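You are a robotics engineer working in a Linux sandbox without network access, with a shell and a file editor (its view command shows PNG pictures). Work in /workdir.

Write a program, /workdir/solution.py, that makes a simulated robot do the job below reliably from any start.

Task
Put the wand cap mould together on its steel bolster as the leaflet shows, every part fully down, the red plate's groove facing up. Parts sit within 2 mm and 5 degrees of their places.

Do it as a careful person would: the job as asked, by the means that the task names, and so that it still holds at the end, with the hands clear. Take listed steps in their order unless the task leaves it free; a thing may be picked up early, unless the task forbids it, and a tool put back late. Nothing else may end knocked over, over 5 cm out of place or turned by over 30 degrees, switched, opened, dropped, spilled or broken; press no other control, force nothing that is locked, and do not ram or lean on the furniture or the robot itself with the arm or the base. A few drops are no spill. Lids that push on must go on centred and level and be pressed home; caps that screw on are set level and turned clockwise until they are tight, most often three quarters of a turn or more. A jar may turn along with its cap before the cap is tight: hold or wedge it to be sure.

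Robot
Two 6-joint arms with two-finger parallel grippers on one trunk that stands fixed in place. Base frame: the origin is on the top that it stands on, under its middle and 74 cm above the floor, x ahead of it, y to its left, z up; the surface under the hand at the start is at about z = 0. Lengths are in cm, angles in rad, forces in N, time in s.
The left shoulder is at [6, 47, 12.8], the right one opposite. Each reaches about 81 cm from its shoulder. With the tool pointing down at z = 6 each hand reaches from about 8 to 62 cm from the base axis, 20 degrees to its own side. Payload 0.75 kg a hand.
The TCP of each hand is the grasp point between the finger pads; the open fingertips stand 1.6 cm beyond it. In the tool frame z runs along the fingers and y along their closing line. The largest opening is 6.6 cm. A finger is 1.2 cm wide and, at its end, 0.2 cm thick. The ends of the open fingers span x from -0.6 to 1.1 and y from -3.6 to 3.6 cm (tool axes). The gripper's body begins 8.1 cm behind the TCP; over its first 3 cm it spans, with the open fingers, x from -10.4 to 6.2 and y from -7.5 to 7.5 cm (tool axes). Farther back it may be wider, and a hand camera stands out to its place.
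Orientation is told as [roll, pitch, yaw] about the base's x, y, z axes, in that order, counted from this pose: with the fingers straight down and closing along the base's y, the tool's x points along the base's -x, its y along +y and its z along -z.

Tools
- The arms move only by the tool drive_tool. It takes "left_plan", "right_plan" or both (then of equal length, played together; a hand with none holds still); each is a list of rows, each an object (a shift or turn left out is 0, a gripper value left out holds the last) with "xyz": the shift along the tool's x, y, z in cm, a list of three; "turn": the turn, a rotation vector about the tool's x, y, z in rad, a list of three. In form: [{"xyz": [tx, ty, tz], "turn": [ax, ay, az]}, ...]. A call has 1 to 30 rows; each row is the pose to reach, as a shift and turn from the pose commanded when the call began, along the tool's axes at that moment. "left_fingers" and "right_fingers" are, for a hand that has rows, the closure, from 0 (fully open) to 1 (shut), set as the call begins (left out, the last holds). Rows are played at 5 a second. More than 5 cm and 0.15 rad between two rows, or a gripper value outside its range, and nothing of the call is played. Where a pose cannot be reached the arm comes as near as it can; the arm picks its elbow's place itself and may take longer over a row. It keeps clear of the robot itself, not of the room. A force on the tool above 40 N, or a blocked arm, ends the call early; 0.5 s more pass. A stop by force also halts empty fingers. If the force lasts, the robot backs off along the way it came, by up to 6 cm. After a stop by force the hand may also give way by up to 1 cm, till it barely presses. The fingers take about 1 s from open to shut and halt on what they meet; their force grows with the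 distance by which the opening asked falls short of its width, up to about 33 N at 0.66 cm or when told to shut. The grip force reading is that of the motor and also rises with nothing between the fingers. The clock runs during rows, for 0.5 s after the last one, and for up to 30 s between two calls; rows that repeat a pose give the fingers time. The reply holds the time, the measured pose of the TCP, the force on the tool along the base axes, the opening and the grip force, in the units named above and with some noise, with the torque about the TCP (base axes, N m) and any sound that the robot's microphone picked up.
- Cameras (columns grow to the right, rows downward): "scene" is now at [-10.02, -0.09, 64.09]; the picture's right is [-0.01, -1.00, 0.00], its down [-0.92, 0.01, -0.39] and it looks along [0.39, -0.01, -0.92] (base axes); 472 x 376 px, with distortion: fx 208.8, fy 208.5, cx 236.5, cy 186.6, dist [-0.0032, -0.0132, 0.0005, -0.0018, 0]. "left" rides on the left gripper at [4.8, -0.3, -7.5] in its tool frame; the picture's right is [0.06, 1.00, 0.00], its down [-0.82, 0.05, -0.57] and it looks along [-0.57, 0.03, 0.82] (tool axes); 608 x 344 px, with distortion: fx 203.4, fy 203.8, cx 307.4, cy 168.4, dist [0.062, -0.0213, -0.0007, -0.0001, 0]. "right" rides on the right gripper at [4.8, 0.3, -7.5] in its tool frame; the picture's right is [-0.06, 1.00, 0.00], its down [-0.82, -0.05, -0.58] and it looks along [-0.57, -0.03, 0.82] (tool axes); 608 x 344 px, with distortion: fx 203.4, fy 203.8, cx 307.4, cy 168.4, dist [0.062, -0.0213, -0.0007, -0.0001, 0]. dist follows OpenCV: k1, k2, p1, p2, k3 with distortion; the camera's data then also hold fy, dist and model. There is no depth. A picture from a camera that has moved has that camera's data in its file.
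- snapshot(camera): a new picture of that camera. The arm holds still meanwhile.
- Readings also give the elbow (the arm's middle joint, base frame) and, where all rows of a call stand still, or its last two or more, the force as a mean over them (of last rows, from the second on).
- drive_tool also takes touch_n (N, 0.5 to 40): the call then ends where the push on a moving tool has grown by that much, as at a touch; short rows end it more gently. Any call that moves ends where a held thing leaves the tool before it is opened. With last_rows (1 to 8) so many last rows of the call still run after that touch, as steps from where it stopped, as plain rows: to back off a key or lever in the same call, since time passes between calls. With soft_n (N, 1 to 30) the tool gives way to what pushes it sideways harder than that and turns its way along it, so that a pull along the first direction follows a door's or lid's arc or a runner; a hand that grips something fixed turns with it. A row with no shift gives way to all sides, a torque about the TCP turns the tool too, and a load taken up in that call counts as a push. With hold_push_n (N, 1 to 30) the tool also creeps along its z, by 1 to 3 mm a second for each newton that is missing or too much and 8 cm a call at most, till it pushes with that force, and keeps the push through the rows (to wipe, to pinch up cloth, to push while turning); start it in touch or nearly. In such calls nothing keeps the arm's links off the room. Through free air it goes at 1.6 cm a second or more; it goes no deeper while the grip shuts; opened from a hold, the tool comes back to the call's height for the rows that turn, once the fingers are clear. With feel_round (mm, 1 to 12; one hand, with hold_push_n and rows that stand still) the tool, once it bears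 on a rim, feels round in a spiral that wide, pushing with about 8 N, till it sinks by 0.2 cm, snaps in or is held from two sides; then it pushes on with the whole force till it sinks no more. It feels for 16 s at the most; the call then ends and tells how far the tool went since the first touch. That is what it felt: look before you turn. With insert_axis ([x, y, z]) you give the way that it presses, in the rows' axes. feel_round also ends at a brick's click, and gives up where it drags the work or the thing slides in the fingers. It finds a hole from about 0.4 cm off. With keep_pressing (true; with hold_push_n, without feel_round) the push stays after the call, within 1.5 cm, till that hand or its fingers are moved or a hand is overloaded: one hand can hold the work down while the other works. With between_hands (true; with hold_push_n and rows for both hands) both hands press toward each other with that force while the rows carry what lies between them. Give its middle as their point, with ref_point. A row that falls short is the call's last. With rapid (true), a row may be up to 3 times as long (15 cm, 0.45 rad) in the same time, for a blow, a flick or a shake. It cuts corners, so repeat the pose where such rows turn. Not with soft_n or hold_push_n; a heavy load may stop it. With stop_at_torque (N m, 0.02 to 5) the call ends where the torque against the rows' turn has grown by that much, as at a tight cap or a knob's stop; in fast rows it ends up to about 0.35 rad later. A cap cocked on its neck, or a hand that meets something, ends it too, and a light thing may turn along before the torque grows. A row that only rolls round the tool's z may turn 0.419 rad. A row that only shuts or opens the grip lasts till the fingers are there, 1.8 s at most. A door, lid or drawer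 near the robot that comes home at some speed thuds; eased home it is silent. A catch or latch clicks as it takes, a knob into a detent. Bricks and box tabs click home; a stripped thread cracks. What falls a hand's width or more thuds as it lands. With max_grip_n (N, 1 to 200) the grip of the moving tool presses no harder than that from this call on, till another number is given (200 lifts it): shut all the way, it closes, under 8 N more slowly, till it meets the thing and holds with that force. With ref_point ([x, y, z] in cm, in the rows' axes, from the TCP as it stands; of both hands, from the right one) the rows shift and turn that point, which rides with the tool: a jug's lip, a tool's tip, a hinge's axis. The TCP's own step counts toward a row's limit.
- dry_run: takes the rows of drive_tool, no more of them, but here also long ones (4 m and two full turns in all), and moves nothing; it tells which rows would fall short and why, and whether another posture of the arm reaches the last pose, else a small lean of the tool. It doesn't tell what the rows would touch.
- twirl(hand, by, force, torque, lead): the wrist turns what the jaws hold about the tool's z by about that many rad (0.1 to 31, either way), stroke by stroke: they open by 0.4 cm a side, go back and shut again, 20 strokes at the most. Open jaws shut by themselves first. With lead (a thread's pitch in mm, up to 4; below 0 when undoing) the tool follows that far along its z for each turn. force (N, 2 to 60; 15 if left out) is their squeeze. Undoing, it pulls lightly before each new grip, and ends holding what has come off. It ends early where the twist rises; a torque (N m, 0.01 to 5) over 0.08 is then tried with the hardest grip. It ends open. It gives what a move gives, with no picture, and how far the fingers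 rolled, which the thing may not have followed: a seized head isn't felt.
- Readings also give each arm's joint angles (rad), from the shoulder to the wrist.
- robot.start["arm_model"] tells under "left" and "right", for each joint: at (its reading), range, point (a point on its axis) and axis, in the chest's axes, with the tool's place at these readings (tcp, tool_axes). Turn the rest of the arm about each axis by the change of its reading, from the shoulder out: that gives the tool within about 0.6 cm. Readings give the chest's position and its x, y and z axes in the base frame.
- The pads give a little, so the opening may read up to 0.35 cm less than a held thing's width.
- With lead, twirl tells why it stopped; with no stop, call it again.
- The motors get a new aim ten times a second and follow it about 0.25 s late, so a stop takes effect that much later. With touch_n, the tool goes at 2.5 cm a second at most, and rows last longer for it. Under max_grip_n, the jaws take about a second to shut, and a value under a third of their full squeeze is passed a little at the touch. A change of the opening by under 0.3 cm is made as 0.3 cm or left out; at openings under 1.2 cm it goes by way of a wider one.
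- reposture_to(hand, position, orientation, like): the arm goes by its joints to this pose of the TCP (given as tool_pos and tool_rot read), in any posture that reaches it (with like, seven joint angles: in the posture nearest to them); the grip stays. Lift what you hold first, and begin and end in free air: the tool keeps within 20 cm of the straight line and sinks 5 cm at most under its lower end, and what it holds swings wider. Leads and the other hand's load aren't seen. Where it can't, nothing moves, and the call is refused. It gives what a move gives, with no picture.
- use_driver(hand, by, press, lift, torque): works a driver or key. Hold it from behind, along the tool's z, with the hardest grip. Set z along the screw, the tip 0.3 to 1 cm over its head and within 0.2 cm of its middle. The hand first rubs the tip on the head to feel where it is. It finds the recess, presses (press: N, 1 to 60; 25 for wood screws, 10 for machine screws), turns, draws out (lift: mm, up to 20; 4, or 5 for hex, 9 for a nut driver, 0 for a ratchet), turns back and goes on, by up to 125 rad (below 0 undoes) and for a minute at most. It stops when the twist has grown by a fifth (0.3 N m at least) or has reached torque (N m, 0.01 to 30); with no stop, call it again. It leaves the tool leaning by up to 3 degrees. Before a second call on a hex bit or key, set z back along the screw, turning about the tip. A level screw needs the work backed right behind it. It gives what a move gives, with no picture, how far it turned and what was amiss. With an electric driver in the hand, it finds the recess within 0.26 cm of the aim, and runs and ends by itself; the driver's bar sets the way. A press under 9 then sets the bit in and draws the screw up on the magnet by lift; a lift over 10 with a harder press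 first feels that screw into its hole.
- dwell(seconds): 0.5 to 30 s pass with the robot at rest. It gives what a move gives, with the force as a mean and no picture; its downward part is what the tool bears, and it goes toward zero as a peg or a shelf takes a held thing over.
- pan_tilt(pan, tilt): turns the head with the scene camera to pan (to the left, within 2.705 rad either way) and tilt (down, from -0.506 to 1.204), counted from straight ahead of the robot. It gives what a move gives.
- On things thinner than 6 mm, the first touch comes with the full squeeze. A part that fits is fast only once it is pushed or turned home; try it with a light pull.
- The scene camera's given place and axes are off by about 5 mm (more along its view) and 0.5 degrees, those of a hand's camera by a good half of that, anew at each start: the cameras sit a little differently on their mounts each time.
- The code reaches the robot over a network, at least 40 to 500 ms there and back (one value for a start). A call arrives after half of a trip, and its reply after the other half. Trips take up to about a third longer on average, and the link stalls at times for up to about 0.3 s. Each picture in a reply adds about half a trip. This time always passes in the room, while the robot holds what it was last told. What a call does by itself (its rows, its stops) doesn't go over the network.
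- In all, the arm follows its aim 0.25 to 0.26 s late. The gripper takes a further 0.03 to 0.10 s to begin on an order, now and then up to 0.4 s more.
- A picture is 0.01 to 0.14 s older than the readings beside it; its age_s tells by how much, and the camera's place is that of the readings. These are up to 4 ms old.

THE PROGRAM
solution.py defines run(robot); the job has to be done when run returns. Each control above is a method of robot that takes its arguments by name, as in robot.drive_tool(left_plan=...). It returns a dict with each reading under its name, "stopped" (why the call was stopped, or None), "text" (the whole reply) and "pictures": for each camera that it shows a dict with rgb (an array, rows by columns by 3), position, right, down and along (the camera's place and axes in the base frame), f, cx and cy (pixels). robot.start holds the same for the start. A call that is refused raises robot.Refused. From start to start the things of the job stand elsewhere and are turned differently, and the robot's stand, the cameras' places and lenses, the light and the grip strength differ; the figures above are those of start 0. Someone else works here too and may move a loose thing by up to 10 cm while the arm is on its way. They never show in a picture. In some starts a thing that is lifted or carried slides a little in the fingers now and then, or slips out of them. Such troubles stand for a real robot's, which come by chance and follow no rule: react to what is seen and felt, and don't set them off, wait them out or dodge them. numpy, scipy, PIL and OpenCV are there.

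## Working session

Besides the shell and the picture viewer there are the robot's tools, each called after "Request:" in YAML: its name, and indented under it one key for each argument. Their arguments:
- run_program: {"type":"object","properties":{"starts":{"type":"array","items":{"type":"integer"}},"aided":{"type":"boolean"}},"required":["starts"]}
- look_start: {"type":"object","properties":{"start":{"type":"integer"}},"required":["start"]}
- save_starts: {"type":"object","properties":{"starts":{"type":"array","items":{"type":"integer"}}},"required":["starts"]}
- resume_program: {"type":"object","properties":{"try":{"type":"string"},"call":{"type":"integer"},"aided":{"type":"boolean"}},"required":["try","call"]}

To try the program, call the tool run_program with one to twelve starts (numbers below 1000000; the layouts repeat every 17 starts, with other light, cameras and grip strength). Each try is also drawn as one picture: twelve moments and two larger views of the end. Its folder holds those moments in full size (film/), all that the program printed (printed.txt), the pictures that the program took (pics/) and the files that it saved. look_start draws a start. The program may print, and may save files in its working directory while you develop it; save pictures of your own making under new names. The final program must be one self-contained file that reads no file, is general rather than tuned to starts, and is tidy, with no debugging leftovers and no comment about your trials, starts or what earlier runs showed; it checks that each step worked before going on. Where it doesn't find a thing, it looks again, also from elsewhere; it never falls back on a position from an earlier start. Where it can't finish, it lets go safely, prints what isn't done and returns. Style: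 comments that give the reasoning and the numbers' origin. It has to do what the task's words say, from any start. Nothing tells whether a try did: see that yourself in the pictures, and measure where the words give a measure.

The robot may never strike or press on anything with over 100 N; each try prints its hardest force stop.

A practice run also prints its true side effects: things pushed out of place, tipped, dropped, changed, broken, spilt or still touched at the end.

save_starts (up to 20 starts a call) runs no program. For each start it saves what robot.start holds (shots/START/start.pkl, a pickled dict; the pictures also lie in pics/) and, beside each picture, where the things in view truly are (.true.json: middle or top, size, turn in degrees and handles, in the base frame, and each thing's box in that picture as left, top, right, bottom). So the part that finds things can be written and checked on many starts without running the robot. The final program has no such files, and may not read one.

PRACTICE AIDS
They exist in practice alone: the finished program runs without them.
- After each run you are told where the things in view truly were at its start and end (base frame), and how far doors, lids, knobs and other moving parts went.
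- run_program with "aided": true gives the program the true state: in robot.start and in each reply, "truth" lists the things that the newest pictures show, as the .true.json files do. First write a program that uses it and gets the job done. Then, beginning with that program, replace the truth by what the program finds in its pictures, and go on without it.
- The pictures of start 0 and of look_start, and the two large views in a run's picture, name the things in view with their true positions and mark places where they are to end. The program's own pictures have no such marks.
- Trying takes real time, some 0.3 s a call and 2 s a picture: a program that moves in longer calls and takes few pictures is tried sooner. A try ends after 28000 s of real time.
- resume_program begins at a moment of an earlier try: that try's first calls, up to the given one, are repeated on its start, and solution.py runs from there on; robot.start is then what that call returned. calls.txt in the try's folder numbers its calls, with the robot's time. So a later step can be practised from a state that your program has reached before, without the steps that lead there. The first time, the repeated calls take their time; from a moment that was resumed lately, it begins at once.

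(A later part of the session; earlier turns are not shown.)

```bash
cd /workdir && ls && wc -l src/*.py dev/*.py && cat src/p0_head.py src/p1_shapes.py
```

```text
dev
pics
runs
shots
solution.py
src
start0
view
    86 src/p0_head.py
   238 src/p1_shapes.py
   266 src/p2_vision.py
   273 src/p3_arm.py
    51 src/p4_world.py
   189 src/p5_plan.py
   322 src/p6_find.py
   475 src/p7_job.py
    34 dev/aid.py
    11 dev/an1.py
    28 dev/an10.py
     7 dev/an11.py
    19 dev/an12.py
    40 dev/an13.py
    17 dev/an14.py
     6 dev/an15.py
    20 dev/an16.py
    65 dev/an17.py
    16 dev/an18.py
    29 dev/an19.py
    18 dev/an2.py
    21 dev/an20.py
    17 dev/an21.py
     9 dev/an22.py
    20 dev/an23.py
    10 dev/an24.py
     8 dev/an25.py
    22 dev/an26.py
    28 dev/an27.py
    15 dev/an28.py
     9 dev/an29.py
    31 dev/an3.py
     8 dev/an30.py
    24 dev/an31.py
    19 dev/an32.py
    21 dev/an33.py
    13 dev/an34.py
    15 dev/an35.py
     8 dev/an36.py
    18 dev/an4.py
    15 dev/an5.py
    16 dev/an6.py
    32 dev/an7.py
    26 dev/an8.py
    24 dev/an9.py
    60 dev/base.py
    10 dev/build.py
    18 dev/ds.py
     8 dev/ed.py
    45 dev/lib.py
    51 dev/mock.py
     9 dev/mont.py
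    30 dev/rec.py
    27 dev/show.py
     5 dev/tr.py
    81 dev/vis0.py
    74 dev/x3.py
    70 dev/x4.py
    16 dev/x5.py
    19 dev/x6.py
     4 dev/x7.py
  3166 total
"""Assembles the wand cap mould on its bolster, in the order of the leaflet.

The arms' own readings are off by up to 1 cm and 6 degrees, while the parts fit within half a
millimetre.  So the program measures with the cameras: it fits the known shapes of the things to
the edges in its pictures, learns each arm's errors from these fits, and before every insertion
finds both the held part and its seat in one picture.  Lengths are in cm, angles in rad.
"""
import itertools
import math
from functools import cached_property

import cv2
import numpy as np
from scipy.spatial import ConvexHull
from scipy.spatial.transform import Rotation

DEG = math.pi / 180


class Trouble(Exception):
    """A step did not work out; the caller looks again and decides how to go on."""


class NoWay(Trouble):
    """No clear way was found for an arm, which therefore has not moved."""


# ----------------------------------------------------------------------------------------------
# Rigid motions, as 4 x 4 matrices
# ----------------------------------------------------------------------------------------------

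def frame(rotation, position=(0, 0, 0)):
    T = np.eye(4)
    T[:3, :3], T[:3, 3] = rotation, position
    return T


def shift(x=0.0, y=0.0, z=0.0):
    return frame(np.eye(3), (x, y, z))


def turn(axis, angle):
    i, j = {'x': (1, 2), 'y': (2, 0), 'z': (0, 1)}[axis]
    T = np.eye(4)
    T[i, i] = T[j, j] = math.cos(angle)
    T[j, i], T[i, j] = math.sin(angle), -math.sin(angle)
    return T


def lying_at(x, y, z, yaw):
    return shift(x, y, z) @ turn('z', yaw)


def inverse(T):
    return frame(T[:3, :3].T, -T[:3, :3].T @ T[:3, 3])


def moved(T, points):
    return np.asarray(points) @ T[:3, :3].T + T[:3, 3]


def motion(step):
    """The motion of a 6-vector: a shift, then a rotation vector."""
    return frame(cv2.Rodrigues(np.array(step[3:], float))[0], step[:3])


def step_of(T):
    return np.r_[T[:3, 3], Rotation.from_matrix(T[:3, :3]).as_rotvec()]


def yaw_of(T):
    return math.atan2(T[1, 0], T[0, 0])


def tilt_of(T):
    return math.acos(np.clip(T[2, 2], -1, 1))


def length(v):
    return float(np.linalg.norm(v))


def unit(v):
    return v / (np.linalg.norm(v, axis=-1, keepdims=True) + 1e-12)


# ----------------------------------------------------------------------------------------------
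# Shapes.  Each has its origin in the middle of its underside and z up, as it sits in the mould.
# The sizes were measured in close-up pictures of the hand cameras.
# ----------------------------------------------------------------------------------------------

class Solid:
    """A convex body, for telling what hides an edge and how near the hand comes to a thing."""

    def __init__(self, corners):
        self.corners = np.array(corners, float)
        self.hull = ConvexHull(self.corners)
        self.planes = np.unique(self.hull.equations.round(5), axis=0)
        self.middle = self.corners.mean(0)
        self.radius = np.linalg.norm(self.corners - self.middle, axis=1).max()

    def heights(self, points):
        return points @ self.planes[:, :3].T + self.planes[:, 3]

    def distance(self, points):
        return self.heights(points).max(-1)

    def hides(self, eye, points, margin):
        """Which of the rays from the eye to the points pass through the body, grown by margin."""
        a, b = self.heights(eye) - margin, self.heights(points) - margin
        t = a / (a - b + 1e-12)
        enter = np.where(a > 0, np.where(b > 0, 2, t), 0).max(1)
        leave = np.where((a <= 0) & (b > 0), t, 1).min(1)
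        return enter < leave

    def skin(self, pitch):
        """Points on the surface, about pitch apart."""
        points = [self.corners]
        for a, b, c in self.corners[self.hull.simplices]:
            n = int(max(length(a - b), length(b - c), length(c - a)) / pitch * 1.5) + 1
            points.append([(a * i + b * j + c * (n - i - j)) / n
                           for i in range(n + 1) for j in range(n + 1 - i)])
        points = np.vstack(points)
        cells = np.unique(np.round(points / pitch), axis=0, return_index=True)[1]
        return np.vstack([self.corners, points[cells]])


def block(xs, ys, zs):
    return Solid(list(itertools.product(xs, ys, zs)))


def drum(profile):
    angles = np.arange(16) * math.pi / 8
    return Solid([(r * math.cos(a), r * math.sin(a), z) for r, z in profile for a in angles])


def line(a, b, pitch=0.3):
    """Edge points as rows of position and direction."""
    a, b = np.array(a, float), np.array(b, float)
    n = max(2, round(length(b - a) / pitch))
    return np.c_[a + np.outer((np.arange(n) + 0.5) / n, b - a), np.tile(unit(b - a), (n, 1))]


def circle(x, y, z, r, n=24):
    c, s = np.cos(np.arange(n) * 2 * math.pi / n), np.sin(np.arange(n) * 2 * math.pi / n)
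    return np.c_[x + r * c, y + r * s, np.full(n, z), -s, c, np.zeros(n)]


class Slab:
    """A plate or block with holes (x, y, radius of the visible rim, its depth under the top)."""
    round, sunk = False, 0.0

    def __init__(self, name, tone, size, holes=(), mass=0.0, hold=0.0, rails=()):
        self.name, self.tone, self.mass, self.hold = name, tone, mass, hold
        x, y, self.height = size[0] / 2, size[1] / 2, size[2]
        self.width = size[1]
        self.solids = [block((-x, x), (-y, y), (0, self.height))] + [block((-x, x), ys, (0, RAIL_TOP)) for ys in rails]
        self.skin = self.solids[0].skin(0.9)
        self.parts = [(self, np.eye(4), [])]        # all edges lie in the top, so it hides none of them
        corners = [(-x, -y, self.height), (x, -y, self.height), (x, y, self.height), (-x, y, self.height)]
        self.outline = np.vstack([line(corners[i - 1], corners[i]) for i in range(4)]
                                 + [circle(u, v, self.height - d, r, 16) for u, v, r, d in holes])
        round_about = np.array([(u, v) for u in (-1, -0.6, -0.2, 0.2, 0.6, 1) for v in (-1, -0.5, 0, 0.5, 1)
                                if max(abs(u), abs(v)) == 1])
        self.face, self.outer = (np.c_[round_about * (x + d, y + d), np.full(len(round_about), self.height)] for d in (-0.8, 0.9))

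    def edges(self, eye):
        return self.outline


class Turned:
    """A turned part: its outer profile as convex pieces of (radius, height), and its sharp rims.
    A rounded shoulder shows only where it forms the outline.  face is a radius at which its top
    shows its tone; tilts are the ways in which it can rest, in degrees; plain is how well the
    edges of a picture usually agree with its own."""
    round = True

    def __init__(self, name, tone, pieces, rims, face, tilts, plain, mass, hold, shoulder=None, sunk=0.0):
        self.name, self.tone, self.plain, self.mass, self.hold, self.sunk = name, tone, plain, mass, hold, sunk
        self.width = 2 * max(r for r, z in pieces[-1])
        self.height = pieces[-1][-1][1]
        self.radius = max(r for piece in pieces for r, z in piece)
        self.solids = [drum(piece) for piece in pieces]
        self.skin = np.vstack([solid.skin(0.6) for solid in self.solids])
        self.parts = [(self, np.eye(4), [(solid, np.eye(4)) for solid in self.solids])]
        self.rims = np.vstack([circle(0, 0, z, r, 20 + 4 * round(3 * r)) for r, z in rims])
        self.shoulder = circle(0, 0, shoulder[1], shoulder[0], 32) if shoulder else np.zeros((0, 6))
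        self.walls = [(r0, z0, z1) for piece in pieces for (r0, z0), (r1, z1) in zip(piece, piece[1:]) if r0 == r1]
        self.face = circle(0, 0, self.height, face, 12)[:, :3]
        self.rests = [list(self.attitudes(tilt * DEG)) for tilt in tilts]

    def attitudes(self, tilt):
        """Poses at this tilt, in all directions, with the middle over the origin and the lowest
        point at z = 0; each with that lowest point."""
        pose = turn('y', tilt) @ shift(z=-self.height / 2)
        corners = moved(pose, np.vstack([solid.corners for solid in self.solids]))
        foot = corners[corners[:, 2] < corners[:, 2].min() + 0.1].mean(0)
        count = 1 + int(math.sin(tilt) * max(16, 4.5 * self.height))
        for yaw in np.arange(count) * 2 * math.pi / count:
            lift = lying_at(0, 0, -corners[:, 2].min(), yaw)
            yield lift @ pose, moved(lift, foot)

    def edges(self, eye):
        """The rims, and the lines along which the walls turn away from the eye."""
        rim = self.shoulder[:, :2]
        found, away = [self.rims, self.shoulder[((eye[:2] - rim) * rim).sum(1) < 0]], math.hypot(eye[0], eye[1])
        for r, z0, z1 in self.walls:
            if away > 1.3 * r:
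                pitch = 0.15 * length(eye) / away       # foreshortened walls get fewer points
                for side in (-1, 1):
                    a = math.atan2(eye[1], eye[0]) + side * math.acos(r / away)
                    x, y = r * math.cos(a), r * math.sin(a)
                    found.append(line((x, y, z0), (x, y, z1), pitch))
        return np.vstack(found)


class Stack:
    """Shapes that are fitted as one: parts lists each with its place and with what may hide it."""

    def __init__(self, placed):
        self.parts = [(shape, place, [(solid, where) for other, where in placed for solid in other.solids
                                      if where is not place or shape.round]) for shape, place in placed]


POSTS, CORES = (-6.8, 6.8), (-3.9, -1.3, 1.3, 3.9)      # the holes along the mould's middle line
POCKETS = [(x, y) for y in (3.0, -3.6) for x in (-10.8, -5.6, -0.4, 4.8)]
POCKET_FLOOR, RAIL_TOP = 0.6, 1.6                       # in the rack, and on the plates' board


def row(xs, radius, depth=0.1):
    return [(x, 0, radius, depth) for x in xs]


# A tone is a surface's brightness, red against green and blue against green, as logarithms and
# less those of the mat; so taken, they hardly change with the light or the camera.
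STEEL, BRASS, BLACK = (0.35, 0.42, 0.14), (-0.1, 0.6, -0.5), (-0.55, 0.36, 0.2)
BOLSTER = Slab('bolster', (0.1, 0.43, 0.18), (19, 8.4, 2.4), row(POSTS, 0.85) + row(CORES, 1.05))
GOLD = Slab('gold plate', (-0.1, 0.68, -0.83), (16.6, 5.4, 1.0), row(POSTS, 0.66) + row(CORES, 0.84), 0.2, 0.95)
SILVER = Slab('silver plate', STEEL, (16.6, 5.4, 2.2), row(POSTS, 0.98, 0) + row(CORES, 0.87), 0.4, 1.4)
RED = Slab('red plate', (-0.7, 1.62, 0.03), (16.6, 5.4, 1.0), row(POSTS, 0.66), 0.2, 0.95)
BLUE = Slab('blue plate', (-0.42, -0.26, 0.69), (16.6, 5.4, 1.4), row(POSTS, 0.66) + row([0], 0.57), 0.3, 1.05)
RACK = Slab('rack', (0.68, 0.48, 0.09), (29, 13, 1.4),
            [(x, y, 1.06 if y < 0 else 0.95, 0) for x, y in POCKETS] + [(10.1, -3.6, 0.62, 0)])
BOARD = Slab('board', (0.0, 0.8, -0.25), (33, 18, 0.8), rails=[(-5.9, -4.9), (4.9, 5.9)])
LEAFLET = Slab('leaflet', (0.6, 0.47, 0.12), (42, 29.7, 0.3))
PIN = Turned('core pin', STEEL, [[(1, 0), (1, 1.55)], [(0.8, 1.55), (0.8, 4.3), (0.62, 4.5)]],
             [(1, 0.05), (1, 1.55), (0.8, 1.56), (0.8, 4.3), (0.62, 4.5)], 0.35, (0, 94.5), 0.6, 0.08, 3.3)
PILLAR = Turned('guide pillar', STEEL, [[(0.8, 0), (0.8, 1.45)], [(0.6, 1.45), (0.6, 6.5), (0.39, 7)]],
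                [(0.8, 0.05), (0.8, 1.45), (0.6, 1.46), (0.39, 7)], 0.2, (0, 92.3), 0.56, 0.07, 5.3, shoulder=(0.6, 6.5))
BUSH = Turned('guide bush', BRASS, [[(0.85, 0), (0.85, 2.14)]],
              [(0.63, 0.01), (0.85, 0.05), (0.85, 2.13), (0.63, 2.13)], 0.74, (0, 90), 0.76, 0.02, 1.8, sunk=2.2)
SPRUE = Turned('sprue bush', BLACK, [[(0.5, 0), (0.5, 1.3)], [(1.18, 1.3), (1.18, 2.75)]],
               [(0.5, 0.01), (1.18, 1.3), (1.18, 2.73)], 0.85, (0, 90, 180), 0.8, 0.06, 2.25, sunk=1.3)
RING = Turned('locating ring', STEEL, [[(2.36, 0), (2.36, 1.17)]],
              [(2.36, 0.05), (2.35, 1.15), (1.24, 1.15)], 1.8, (0, 16, 32), 0.76, 0.1, 1.0)
KIT = {PILLAR: 2, PIN: 4, GOLD: 1, SILVER: 1, BUSH: 2, RED: 1, BLUE: 1, SPRUE: 1, RING: 1}


class Thing:
    """One thing in the room, with its pose in the base frame; sure once a hand camera has seen it."""

    def __init__(self, shape, pose, sure=True):
        self.shape, self.pose, self.sure = shape, pose, sure

    def middle(self):
        return moved(self.pose, (0, 0, self.shape.height / 2))

    def bodies(self):
        return [(solid, self.pose) for solid in self.shape.solids]


# The gripper in the tool frame, from the robot's description and from pictures of the fingers.
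# A finger's y counts outward from its pad.
OPEN = 6.6
TIP = 1.6
PINCH = np.array([0.42, 0, 0.9])        # the middle of the pads' last 1.5 cm, where things are held
FINGER_TIP = [(0.98, 0.02, 1.6), (-0.11, 0.02, 1.68), (0.96, 0.23, 1.44), (-0.11, 0.23, 1.68),
              (1.95, 0.55, -3.6), (1.95, 2.39, -3.53), (-1.84, 0.5, -3.17), (-1.84, 2.39, -3.2)]
FINGER_ROOT = [(x, y, z) for y in (0.65, 2.8) for x, z in
               ((1.95, -3.6), (2.6, -4.3), (2.9, -5.2), (2.2, -8.1), (-2.7, -8.1), (-2.6, -5.33), (-1.84, -3.2))]
FINGERS = {side: [Solid(np.array(piece) * (1, side, 1)) for piece in (FINGER_TIP, FINGER_ROOT)] for side in (-1, 1)}
PALM = [block((-2.9, 2.4), (-7.5, 7.5), (-11, -8.1)),           # the fingers' rail
        block((2.4, 6.3), (-2.3, 2.3), (-11, -7.2)),            # the hand camera
        block((-10.4, -2.9), (-2.4, 2.4), (-14, -8.3)),         # the housing opposite to it
        block((-3.5, 3.5), (-3.5, 3.5), (-24, -11))]            # the hand, up to the wrist
FINGER_SKIN = np.vstack([FINGERS[1][0].skin(0.35), FINGERS[1][1].skin(0.8)])
PALM_SKIN = np.vstack([solid.skin(1.1) for solid in PALM])


class FingerEdges:
    """The edges of the open fingers that stand out against the table in the hand's own camera."""
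    LINES = [((0.99, 0.29, 1.29), (1.75, 1.96, -2.54)), ((0.43, 0.02, 1.68), (-0.01, 0.02, 1.68)),
             ((-0.2, 0.04, 1.44), (-1.84, 0.5, -3.17)), ((-1.84, 0.5, -3.17), (-2.51, 0.68, -5.11))]

    def __init__(self):
        self.parts = [(self, np.eye(4), [])]

    def edges(self, eye):
        ends = np.array(self.LINES) + (0, OPEN / 2, 0)
        return np.vstack([line(*(pair * (1, side, 1)), 0.15) for pair in ends for side in (-1, 1)])


def finger_bodies(tool, opening):
    return [(solid, tool @ shift(y=side * opening / 2)) for side in FINGERS for solid in FINGERS[side]]


def finger_skin(opening):
    one = FINGER_SKIN + (0, opening / 2, 0)
    return np.vstack([one, one * (1, -1, 1)])


def clearance(points, bodies):
    """The least distance from the points to the bodies, counted up to 5 cm."""
    least = 5.0
    low, high = points.min(0), points.max(0)
    for solid, pose in bodies:
        middle = moved(pose, solid.middle)
        if length(middle - np.clip(middle, low, high)) - solid.radius < least:
            near = points[((points - middle) ** 2).sum(1) < (solid.radius + max(least, 0)) ** 2]
            if len(near):
                least = min(least, solid.distance(moved(inverse(pose), near)).min())
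    return least
```

```bash
cd /workdir && cat src/p7_job.py
```

```text
# ----------------------------------------------------------------------------------------------
# The job
# ----------------------------------------------------------------------------------------------

TRIES = 10      # for each step of the leaflet


class Seat:
    """Where a part belongs on the bolster, and the heights of the rims that it must pass."""

    def __init__(self, shape, x, z, gates):
        self.shape, self.place, self.thing = shape, shift(x, 0, z), None
        self.gates = [gate - z for gate in gates]
        self.rise = self.gates[0] + 1.8         # the part takes its last look from this far above

    def is_home(self, sits):
        """A picture tells the height to about 3 mm.  A part that is caught rests on a rim 1.2 cm
        or more above its seat, or is cocked by more than its play of about a millimetre allows."""
        return length(sits[:2, 3]) < 0.35 and abs(sits[2, 3]) < 0.45 and tilt_of(sits) < (4.5 if self.shape.round else 2.5) * DEG

    def is_entered(self, sits):
        """Whether it has passed the last rim, so that a push takes it home."""
        return self.shape is BUSH or sits[2, 3] < self.gates[-1] - 0.6 and length(sits[:2, 3]) < 0.35 and tilt_of(sits) < 8 * DEG


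def leaflet():
    """The steps in the leaflet's order.  The bolster's holes go down to 0.8, so the pillars
    end at 7.8 and the pins at 5.3; the plates' tops follow from their thicknesses."""
    return ([Seat(PILLAR, x, 0.8, [2.4]) for x in POSTS] + [Seat(PIN, x, 0.8, [2.4]) for x in CORES]
            + [Seat(GOLD, 0, 2.4, [7.8, 5.3]), Seat(SILVER, 0, 3.4, [7.8, 5.3])]
            + [Seat(BUSH, x, 3.4, [7.8, 5.6]) for x in POSTS]
            + [Seat(RED, 0, 5.6, [7.8]), Seat(BLUE, 0, 6.6, [7.8]), Seat(SPRUE, 0, 6.7, [8.0]), Seat(RING, 0, 8.0, [9.5])])


def shows_groove(view, pose):
    """Whether the red plate's top has the runner, a dark line along its middle."""
    def brightness(y):
        points = moved(pose, line((-3.5, y, RED.height), (3.5, y, RED.height))[:, :3])
        return view.sample(view.log, view.pixels(points[view.visible(points, ())])[None])[0, :, 0].mean()

    return min(brightness(y) for y in np.arange(-0.3, 0.31, 0.05)) < min(brightness(-0.8), brightness(0.8)) - 0.08


class Job(Finder):
    def __init__(self, robot):
        super().__init__(robot)
        self.seats = leaflet()

    def place_of(self, seat):
        return self.bolster.pose @ seat.place

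    def filled(self):
        return [seat for seat in self.seats if seat.thing]

    def loose(self, shape):
        placed = [seat.thing for seat in self.seats]
        return [thing for thing in self.things if thing.shape is shape and thing not in placed]

    # Watching the mould

    def landmarks(self, view, carried):
        """The parts of the mould by which to find it in this view, and what may hide them.  The
        plates hide most of the bolster, so the topmost one is fitted with it.  The top plate has
        2 mm of play, and the last parts sit on it: for them it counts alone."""
        seats = [seat for seat in self.filled() if not seat.shape.round][-1:]
        seats = [seat for seat in seats if len(view.edges(seat.shape, seat.thing.pose, self.bodies(seat.thing) + carried)) > 25]
        placed = [(seat.shape, seat.place) for seat in seats]
        if not seats or seats[0].shape is not BLUE:
            placed.append((BOLSTER, np.eye(4)))
        return Stack(placed), self.bodies(self.bolster, *(seat.thing for seat in seats)) + carried

    def see_mould(self, view, carried=()):
        """The mould's pose as this very picture has it, whatever error the calibration has left;
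        None if it is plainly not there."""
        (stack, others), expected = self.landmarks(view, list(carried)), self.bolster.pose
        found = fit([view], stack, expected, spread([0.15, 0.15, 0.15, 0.005, 0.005, 0.006]), others)
        # It may have been nudged, or moved; only a clearly better match of many edges is believed.
        for play, reach, angles in (0.5, 12, [0]), (2, 45, range(-12, 13, 3)):
            if found.support < 0.65 and found.count > 80:
                wide = search(view, stack, expected, spread([play, play, 0.1, 0.005, 0.005, 0.05 * play]), others,
                              reach, [turn('z', angle * DEG) for angle in angles])
                found = wide if wide.support > max(0.7, found.support + 0.2) and wide.count > 80 else found
        miss = step_of(inverse(expected) @ found.pose)
        note('fit', 'mould', 'bolster', found.pose, found.support, miss, found.count)
        if found.support < 0.55:
            return None if found.support < 0.4 and found.count > 80 else expected
        if found.count > 80 and (length(miss[:2]) > 0.5 or abs(miss[5]) > 1.5 * DEG):
            self.move_mould(found.pose)
        return found.pose

    def move_mould(self, pose):
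        self.bolster.pose = lying_at(*pose[:2, 3], 0, yaw_of(pose))
        self.calibration.forget(self.bolster)
        for seat in self.filled():
            self.calibration.forget(seat.thing)
            seat.thing.pose = self.place_of(seat)

    def find_mould(self):
        """Looks for the mould with the scene camera, by its topmost slab."""
        shape, place = ([(BOLSTER, np.eye(4))] + [(seat.shape, seat.place) for seat in self.filled() if not seat.shape.round])[-1]
        mould, known = [self.bolster] + [seat.thing for seat in self.filled()], self.things
        self.park()
        self.things = [thing for thing in known if thing not in mould]
        self.scan_table([shape], [place[2, 3]])
        found, self.things, self.bolster.sure = [thing.pose for thing in self.things if thing not in known], known, True
        # That camera is good to 2 cm.  The mould looks the same when turned by half a turn.
        if found and length((found[0] - self.bolster.pose)[:2, 3]) > 2:
            self.move_mould(max((found[0], found[0] @ turn('z', math.pi)), key=lambda T: T[:3, 0] @ self.bolster.pose[:3, 0]))

    def see_seat(self, views, seat, thing):
        """How the part sits at its seat, as its pose there; None if it is not to be seen."""
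        shape, goal = seat.shape, self.place_of(seat)
        # The plate in which a bush lies flush must not be taken to hide it.
        others = [(solid, shift(z=-0.2) @ pose) for solid, pose in self.bodies(thing)]
        likenesses = [view.likeness(shape.tone) for view in views]

        def colour(pose):
            face = moved(pose, shape.face)
            seen = np.concatenate([view.sample(likeness, view.pixels(face)[None])[0, view.visible(face, others)]
                                   for view, likeness in zip(views, likenesses)])
            return seen.mean() if len(seen) else 0.0

        if shape is BUSH:       # sunk in, it has no edges of its own: what counts is how high its brass reaches
            heights = np.arange(0, seat.gates[-1] + 0.4, 0.3)
            colours = np.array([colour(goal @ shift(z=z)) for z in heights])
            note('fit', 'seat', shape.name, goal, colours.max(), np.zeros(6), colours)
            return shift(z=heights[colours > 0.7 * colours.max()].max()) if colours.max() > 0.1 else None
        # One picture cannot tell a shift from a rise, so it is only asked about the seat's own axis.
        play, lean, reaches = (0.1, 0.05, (4, 3, 2, 1.5)) if len(views) == 1 else (0.5, 0.3, (8, 5, 3, 2, 1.5))
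        leans = [np.eye(4)] + [turn(axis, angle * DEG) for axis in ('xy' if shape is RING else 'y' * (not shape.round))
                               for angle in ((-16, 16) if shape.round else (-4, 4))]
        fits = [fit(views, shape, goal, spread([play, play, 2, lean, lean, 0.2 * play]), others, reaches, goal @ shift(z=z) @ start)
                for z in np.arange(0, seat.gates[0] + 0.7, 0.4) for start in leans]
        found = max(fits, key=lambda f: f.support * min(1, f.count / 30))
        note('fit', 'seat', shape.name, found.pose, found.support, step_of(inverse(goal) @ found.pose), colour(found.pose))
        return inverse(goal) @ found.pose if found.support > 0.55 and found.count > 20 and colour(found.pose) > 0.03 else None

    def inspect(self, arm, seat, thing):
        """Looks at the seat, from up to three sides if the part does not seem to be home, and
        returns how the part sits there, or None."""
        top, views = moved(self.place_of(seat), (0, 0, seat.shape.height)), []
        across = self.bolster.pose[:2, 1] * -np.sign(self.bolster.pose[0, 1])
        around = moved(self.bolster.pose, BOLSTER.outer)
        for bearing in across, -across, across[::-1] * (1, -1):
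            self.travel(arm, self.vantage(arm, top, 14 if seat.shape.round else 18, 35 * DEG, bearing, np.vstack([around] + [top] * 12)))
            view = arm.look()
            mould = self.see_mould(view)
            if mould is not None:
                view.shift_by(self.bolster.pose @ inverse(mould))
                views.append(view)
                sits = self.see_seat(views, seat, thing)
                if sits is not None and seat.is_home(sits):
                    break
        if not views:
            self.bolster.sure = False
            raise Trouble('the mould is not where it was')
        return sits

    def check(self, seat):
        """Sees whether a part that was last known to be at the seat is home, and presses it home
        if need be.  Else the part is noted as it stands, or as missing."""
        near = [thing for thing in self.loose(seat.shape) if length((thing.pose - self.place_of(seat))[:2, 3]) < 3]
        if not near and seat.shape in self.missing() and self.last_seen is not None:
            if length((self.last_seen - self.place_of(seat)[:3, 3])[:2]) < 3:       # it may have fallen in
                near, self.last_seen = [Thing(seat.shape, self.place_of(seat))], None
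                self.things += near
        if not near:
            return
        thing, arm = near[0], max(self.arms, key=self.in_the_way)
        for presses in range(3):
            sits = self.inspect(arm, seat, thing)
            if sits is None:
                return self.lose(thing)
            thing.pose = self.place_of(seat) @ sits
            if seat.is_home(sits):
                seat.thing, thing.pose = thing, self.place_of(seat)
                return
            if presses == 2 or not seat.is_entered(sits):
                return
            self.press(arm, seat, thing)

    # Picking up

    def pick(self, thing, goal, rise):
        """Grips the thing so that it can be put at the goal, and lifts it."""
        shape = thing.shape
        for _ in range(4):
            plan = self.transfer(thing, goal, rise)
            if plan is None:
                raise Trouble(f'no grip takes the {shape.name} where it has to go')
            arm, hold = plan
            planned = thing.pose
            note('plan', shape.name, arm.side, planned, hold)
            self.travel(arm, shift(z=HOVER) @ planned @ hold)
            view = self.relocate(arm, thing)
            # A round part's turn about its own axis means nothing.
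            change = step_of(inverse(planned) @ thing.pose)
            if length(change * (1, 1, 1, 8, 8, 8 * (not shape.round))) < 0.7:
                break
        if shape is RED and not shows_groove(view, thing.pose):
            raise Trouble('the red plate shows no groove on top')
        arm.set_fingers(opening_for(shape))
        self.reach_down(arm, thing.pose @ hold)
        before = thing.pose
        self.relocate(arm, thing)
        if tilt_of(inverse(before) @ thing.pose) > 20 * DEG:
            raise Trouble(f'the {shape.name} does not lie as it seemed to')
        if length((thing.pose - before)[:2, 3]) > 0.15:
            arm.move(shift(z=0.8) @ arm.tool(), 0.4)
            self.reach_down(arm, thing.pose @ hold)
        arm.set_fingers(0)
        note('shut', shape.name, arm.opening)
        if abs(arm.opening + 0.1 - shape.width) > 0.3:
            arm.set_fingers(opening_for(shape))
            self.lose(thing)
            raise Trouble(f'the fingers did not close on the {shape.name}')
        arm.take(thing)
        arm.move(shift(z=3.5) @ arm.tool(), 0.5, free=False)
        if not arm.holds():
            raise Trouble(f'the {shape.name} has slipped out of the fingers')
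        return arm

    def reach_down(self, arm, tool):
        """Brings the open hand down to its grip, in ever shorter steps that keep it in line."""
        if arm.tool()[2, 3] - tool[2, 3] > 2.8:
            arm.move(shift(z=2.2) @ tool)
        for _ in range(10):
            miss = (arm.tool() - tool)[:3, 3]
            if miss[2] < 0.1 and length(miss[:2]) < 0.08:
                break
            arm.step_down(shift(z=max(0, miss[2] - np.clip(0.5 * miss[2], 0.25, 0.7))) @ tool)
        note('reached', miss)

    # Putting down

    def lower(self, arm, grip, goal, gates, end):
        """Lowers the frame that sits at grip in the tool toward the goal, till it is at most end
        above it or does not get on.  Before each gate it waits till it is in line.  Returns the
        height that is left."""
        waits, stalls, wanted, before, bias, firmness = 0, 0, None, math.inf, np.zeros(2), arm.firmness()
        for _ in range(50):
            miss = (arm.tool() @ grip - goal)[:3, 3]
            height, astray = miss[2], length(miss[:2])
            behind = 0 if wanted is None else height - wanted
            stalls, before = (stalls + 1) * (behind > 0.2 and height > before - 0.05), height
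            note('lower', miss, behind)
            # 8 N beyond the part's weight slide it down a chamfer, but seldom swing it in the fingers.
            if height < end or behind > max(0.2, (8 + 10 * arm.load) / firmness):
                break
            gap = min([height - gate for gate in gates if height > gate - 0.4], default=height - end + 0.5)
            step = np.clip(0.5 * (gap - 0.2), min(0.3, 7 / firmness), 0.9)
            if 0.05 < gap < 0.55 and astray > 0.08 and waits < 4:
                step, waits = 0.04, waits + 1
            free = height - step > max(gates) - 0.1 and stalls < 2
            if not free:
                bias = np.clip(bias - 0.4 * miss[:2], -0.25, 0.25)
            wanted = height - step if free or wanted is None else min(height, wanted) - step
            arm.step_down(shift(*bias, wanted) @ goal @ inverse(grip), free)
        return height

    def let_go(self, arm, pose):
        """Opens the fingers and lifts them off the thing, which is then taken to be at pose."""
        thing, tool = arm.held, arm.tool()
        arm.held, arm.grip, arm.load, thing.pose = None, None, 0.0, pose
        arm.follow([arm.q + (0, 0.001, 0, 0, 0, 0)], free=False)        # takes the push off
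        arm.set_fingers(min(OPEN, thing.shape.width + 0.9))
        self.lift_clear(arm, tool)

    def lift_clear(self, arm, tool):
        """Lifts the hand straight up from the given pose, with what it holds, above all that stands
        near it.  Only there does an empty hand open wide."""
        low = moved(tool, PINCH) if arm.held is None else (tool @ arm.grip)[:3, 3]
        bodies = [moved(pose, solid.corners) for solid, pose in self.bodies()]
        top = max([P[:, 2].max() for P in bodies if length(P.mean(0)[:2] - low[:2]) < 8], default=0)
        if low[2] < top + 2.5:
            arm.move(shift(z=max(3.0, top + 2.5 - low[2])) @ tool, 0.6, free=arm.held is None)
        if arm.held is None and arm.opening < OPEN - 0.1:
            arm.set_fingers(OPEN)

    def lookout(self, arm, hover):
        """A tool pose beside the hover over a seat.  From there the camera sees a held plate beside
        the mould, and a small part against the bare mat, where no hole can be taken for it."""
        options, bodies = [], self.bodies() + self.screens + ROBOT
        for along, across in itertools.product((0, -5, 5), (-10.5, -8, 8, 10.5)):
            tool = shift(*self.bolster.pose[:3, :3] @ (along, across, 0.7)) @ hover
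            q = arm.angles_for(tool)
            if leeway(q) > 0.02 and clearance(self.hand_points(arm, q, arm.opening, arm.grip, arm.held.shape), bodies) > 1.5:
                view, carried = arm.preview(q), arm.carried(q)
                stack, others = self.landmarks(view, carried)
                clutter = view.silhouette(bodies)[view.silhouette(carried)].mean()
                shown = min(150, len(view.edges(stack, self.bolster.pose, others)))
                way = math.hypot(along, across) + 0.3 * length((tool - arm.tool())[:2, 3])
                options.append((0.04 * way + (4 * clutter - shown / 400 if arm.held.shape.round else clutter - shown / 50), tool))
        return min(options, key=lambda option: option[0])[1] if options else hover

    def aim_at(self, arm, view):
        """The mould's pose in a picture that is taken past the held part."""
        mould = self.see_mould(view, arm.carried())
        if mould is None:
            self.bolster.sure = False
            raise Trouble('the mould is not where it was')
        return mould

    def insert(self, arm, seat):
        """Brings the held part over its seat and lowers it in.  After two misses it tries beside."""
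        shape, thing, gates, up = seat.shape, arm.held, seat.gates, shift(z=seat.rise)
        for offset in [(0, 0), (0, 0), (0.13, 0), (-0.13, 0), (0, 0.13), (0, -0.13)]:
            put = self.puts(arm, thing, arm.grip, self.place_of(seat), seat.rise, 0.0)
            if put is None:
                break
            place = inverse(self.bolster.pose) @ put[1]
            self.travel(arm, self.lookout(arm, up @ put[1] @ inverse(arm.grip)))
            view = arm.look()
            arm.grip = self.see_grip(arm, view)
            mould = self.aim_at(arm, view)
            self.travel(arm, up @ mould @ place @ inverse(arm.grip))
            if shape.round:         # unlike a plate, it leaves the mould in sight from here
                mould = self.aim_at(arm, arm.look())
            goal = shift(*offset) @ mould @ place
            tips = moved(goal @ inverse(arm.grip), FINGER_TIP[:2])[:, 2].min()
            end = max(0.1, goal[2, 3] + shape.sunk + 0.3 - tips)
            height = self.lower(arm, arm.grip, goal, gates, end)
            # The hand also gets down if a caught part swings away in the fingers.
            sits = inverse(goal) @ arm.tool() @ self.see_grip(arm, arm.look())
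            note('lowered', shape.name, height, end, gates, sits)
            if height < max(gates[-1] - 0.9, end + 0.3) and tilt_of(sits) < 7 * DEG:
                self.let_go(arm, goal)
                if shape is BUSH:       # it is too light to settle by itself between pillar and plate
                    self.press(arm, seat, thing)
                return
            arm.move(up @ goal @ inverse(arm.grip), 0.5, free=False)
        self.set_aside(arm)
        raise Trouble(f'the {shape.name} did not go in, and was put down to be gripped anew')

    def press(self, arm, seat, thing):
        """Presses the part home with the fingertips: astride the pillar on a bush, astride the
        middle on the ring or on a plate's higher end, and shut on the top of the others."""
        shape, options = seat.shape, []
        opening = 1.4 if shape is BUSH else 3.4 if shape.width > 4 else 0.0
        x = 0 if shape.round else 5.3 * np.sign((inverse(self.place_of(seat)) @ thing.pose)[2, 0] + 1e-6)
        goal, proud = self.place_of(seat) @ shift(x, 0, shape.height), moved(thing.pose, (x, 0, shape.height))[2]
        for around, lean in itertools.product(range(0, 360, 15 if shape.round else 180), (-4, -14, 8, -25, 20)):
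            tips = moved(tool_at(0, 0, 0, 0, lean * DEG), FINGER_TIP[:2])
            corner = np.average(FINGER_TIP[:2], axis=0, weights=np.exp(-tips[:, 2] / 0.1)) * (1, 0, 1)
            hold = tool_at(0, 0, 0, around * DEG, lean * DEG) @ shift(*-corner)
            cost = self.reach_cost(arm, thing, shift(z=0.4) @ goal @ hold, opening + 0.6, 4.0)
            if cost is not None:
                options.append((cost + abs(lean) / 30 + 0.3 * np.abs(arm.angles_for(goal @ hold) - arm.q).max(), hold))
        if not options:
            raise Trouble(f'the hand cannot get at the {shape.name} to press it')
        hold = min(options, key=lambda option: option[0])[1]
        gate = max(proud, 7.8 * (shape is BUSH)) - goal[2, 3]
        self.travel(arm, shift(z=gate + 2) @ goal @ hold)
        mould = self.see_mould(arm.look())
        goal = goal if mould is None else mould @ inverse(self.bolster.pose) @ goal
        arm.set_fingers(opening)
        height = self.lower(arm, inverse(hold), goal, [gate], -0.6)
        note('pressed', shape.name, height, arm.opening)
        thing.pose = self.place_of(seat)
        self.lift_clear(arm, goal @ hold)

    def set_down(self, arm, goal):
        put = self.puts(arm, arm.held, arm.grip, goal, HOVER, 0.0)
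        if put is None:
            raise Trouble(f'the {arm.held.shape.name} cannot be set down as it is held')
        self.travel(arm, shift(z=HOVER) @ put[1] @ inverse(arm.grip))
        arm.grip = self.see_grip(arm, arm.look())
        self.lower(arm, arm.grip, put[1], [0.0], -0.4)
        self.let_go(arm, put[1])

    def rests_for(self, thing):
        """Poses in which the thing can be left on the mat: upright first, then lying."""
        shape, spots = thing.shape, self.free_spots(thing)
        yield from (shift(x, y) for x, y in spots)
        if shape.round and shape is not RING:
            for (x, y), (attitude, foot) in itertools.product(spots[:4], shape.rests[1][::len(shape.rests[1]) // 8]):
                yield shift(x, y) @ attitude

    def set_aside(self, arm):
        """Puts the held thing on a free place of the mat."""
        for goal in self.rests_for(arm.held):
            if self.puts(arm, arm.held, arm.grip, goal, HOVER):
                return self.set_down(arm, goal)
        raise Trouble(f'there is no place to put the {arm.held.shape.name} down')

    def make_handy(self, thing):
        """Moves a part that cannot go straight to its seat: onto its foot if a grip allows that,
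        else to a place where it lies so that one does."""
        for goal in self.rests_for(thing):
            if not self.transfer(thing, goal, HOVER):
                continue
            before, thing.pose = thing.pose, goal
            helps = is_level(goal) or self.transfer(thing, shift(*goal[:2, 3]), HOVER)
            thing.pose = before
            if helps:
                return self.set_down(self.pick(thing, goal, HOVER), goal)
        raise Trouble(f'the {thing.shape.name} cannot be gripped as it lies')

    # The steps

    def fetch(self, seat):
        """Picks up a part for the seat, and returns the arm that holds it."""
        if self.last_seen is not None or not self.loose(seat.shape):
            self.find_missing()
            self.last_seen = None
        if not self.loose(seat.shape):
            raise Trouble(f'no {seat.shape.name} is to be found')
        thing = min(self.loose(seat.shape), key=lambda t: length((t.pose - self.place_of(seat))[:2, 3]))
        for _ in range(2):
            if tilt_of(thing.pose) > 50 * DEG or not self.transfer(thing, self.place_of(seat), seat.rise):
                self.make_handy(thing)
        return self.pick(thing, self.place_of(seat), seat.rise)

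    def recover(self):
        """Takes the hands out of a trouble, and finds out what they still hold."""
        for arm in filter(self.in_the_way, self.arms):
            thing = arm.held
            if thing:
                arm.set_fingers(0)
            if thing and not arm.holds():
                self.let_go(arm, arm.tool() @ arm.grip)
                self.lose(thing)
            else:
                self.lift_clear(arm, arm.tool())
            arm.anchor()
        if not self.bolster.sure:
            self.find_mould()

    def mount(self, seat):
        """Does one step of the leaflet, and says whether it is done."""
        troubled = False
        for _ in range(TRIES):
            try:
                if troubled:
                    self.recover()
                troubled, arm = False, next((arm for arm in self.arms if arm.held), None)
                if arm is None:
                    self.check(seat)
                if seat.thing:
                    return True
                self.insert(arm or self.fetch(seat), seat)
            except (Trouble, self.robot.Refused) as trouble:
                troubled = True
                note('trouble', str(trouble))
                print(f'{seat.shape.name}: {trouble}')
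        return False

    def finish(self):
        """Leaves nothing in the hands, and takes them clear of the table."""
        self.recover()
        for arm in self.arms:
            if arm.held:
                try:
                    self.set_aside(arm)
                except Trouble:
                    pose = arm.tool() @ arm.grip
                    self.lower(arm, arm.grip, shift(z=-pose[2, 3]) @ pose, [0.0], -0.4)
                    self.let_go(arm, arm.tool() @ arm.grip)
        self.park()

    def run(self):
        try:
            self.survey()
            all(self.mount(seat) for seat in self.seats)
            self.finish()
        except (Trouble, self.robot.Refused) as trouble:
            print(f'Stopped: {trouble}')
        undone = [seat.shape.name for seat in self.seats if not seat.thing]
        print('Not done: ' + ', '.join(undone) if undone else 'The mould is assembled.')


def run(robot):
    Job(robot).run()
```

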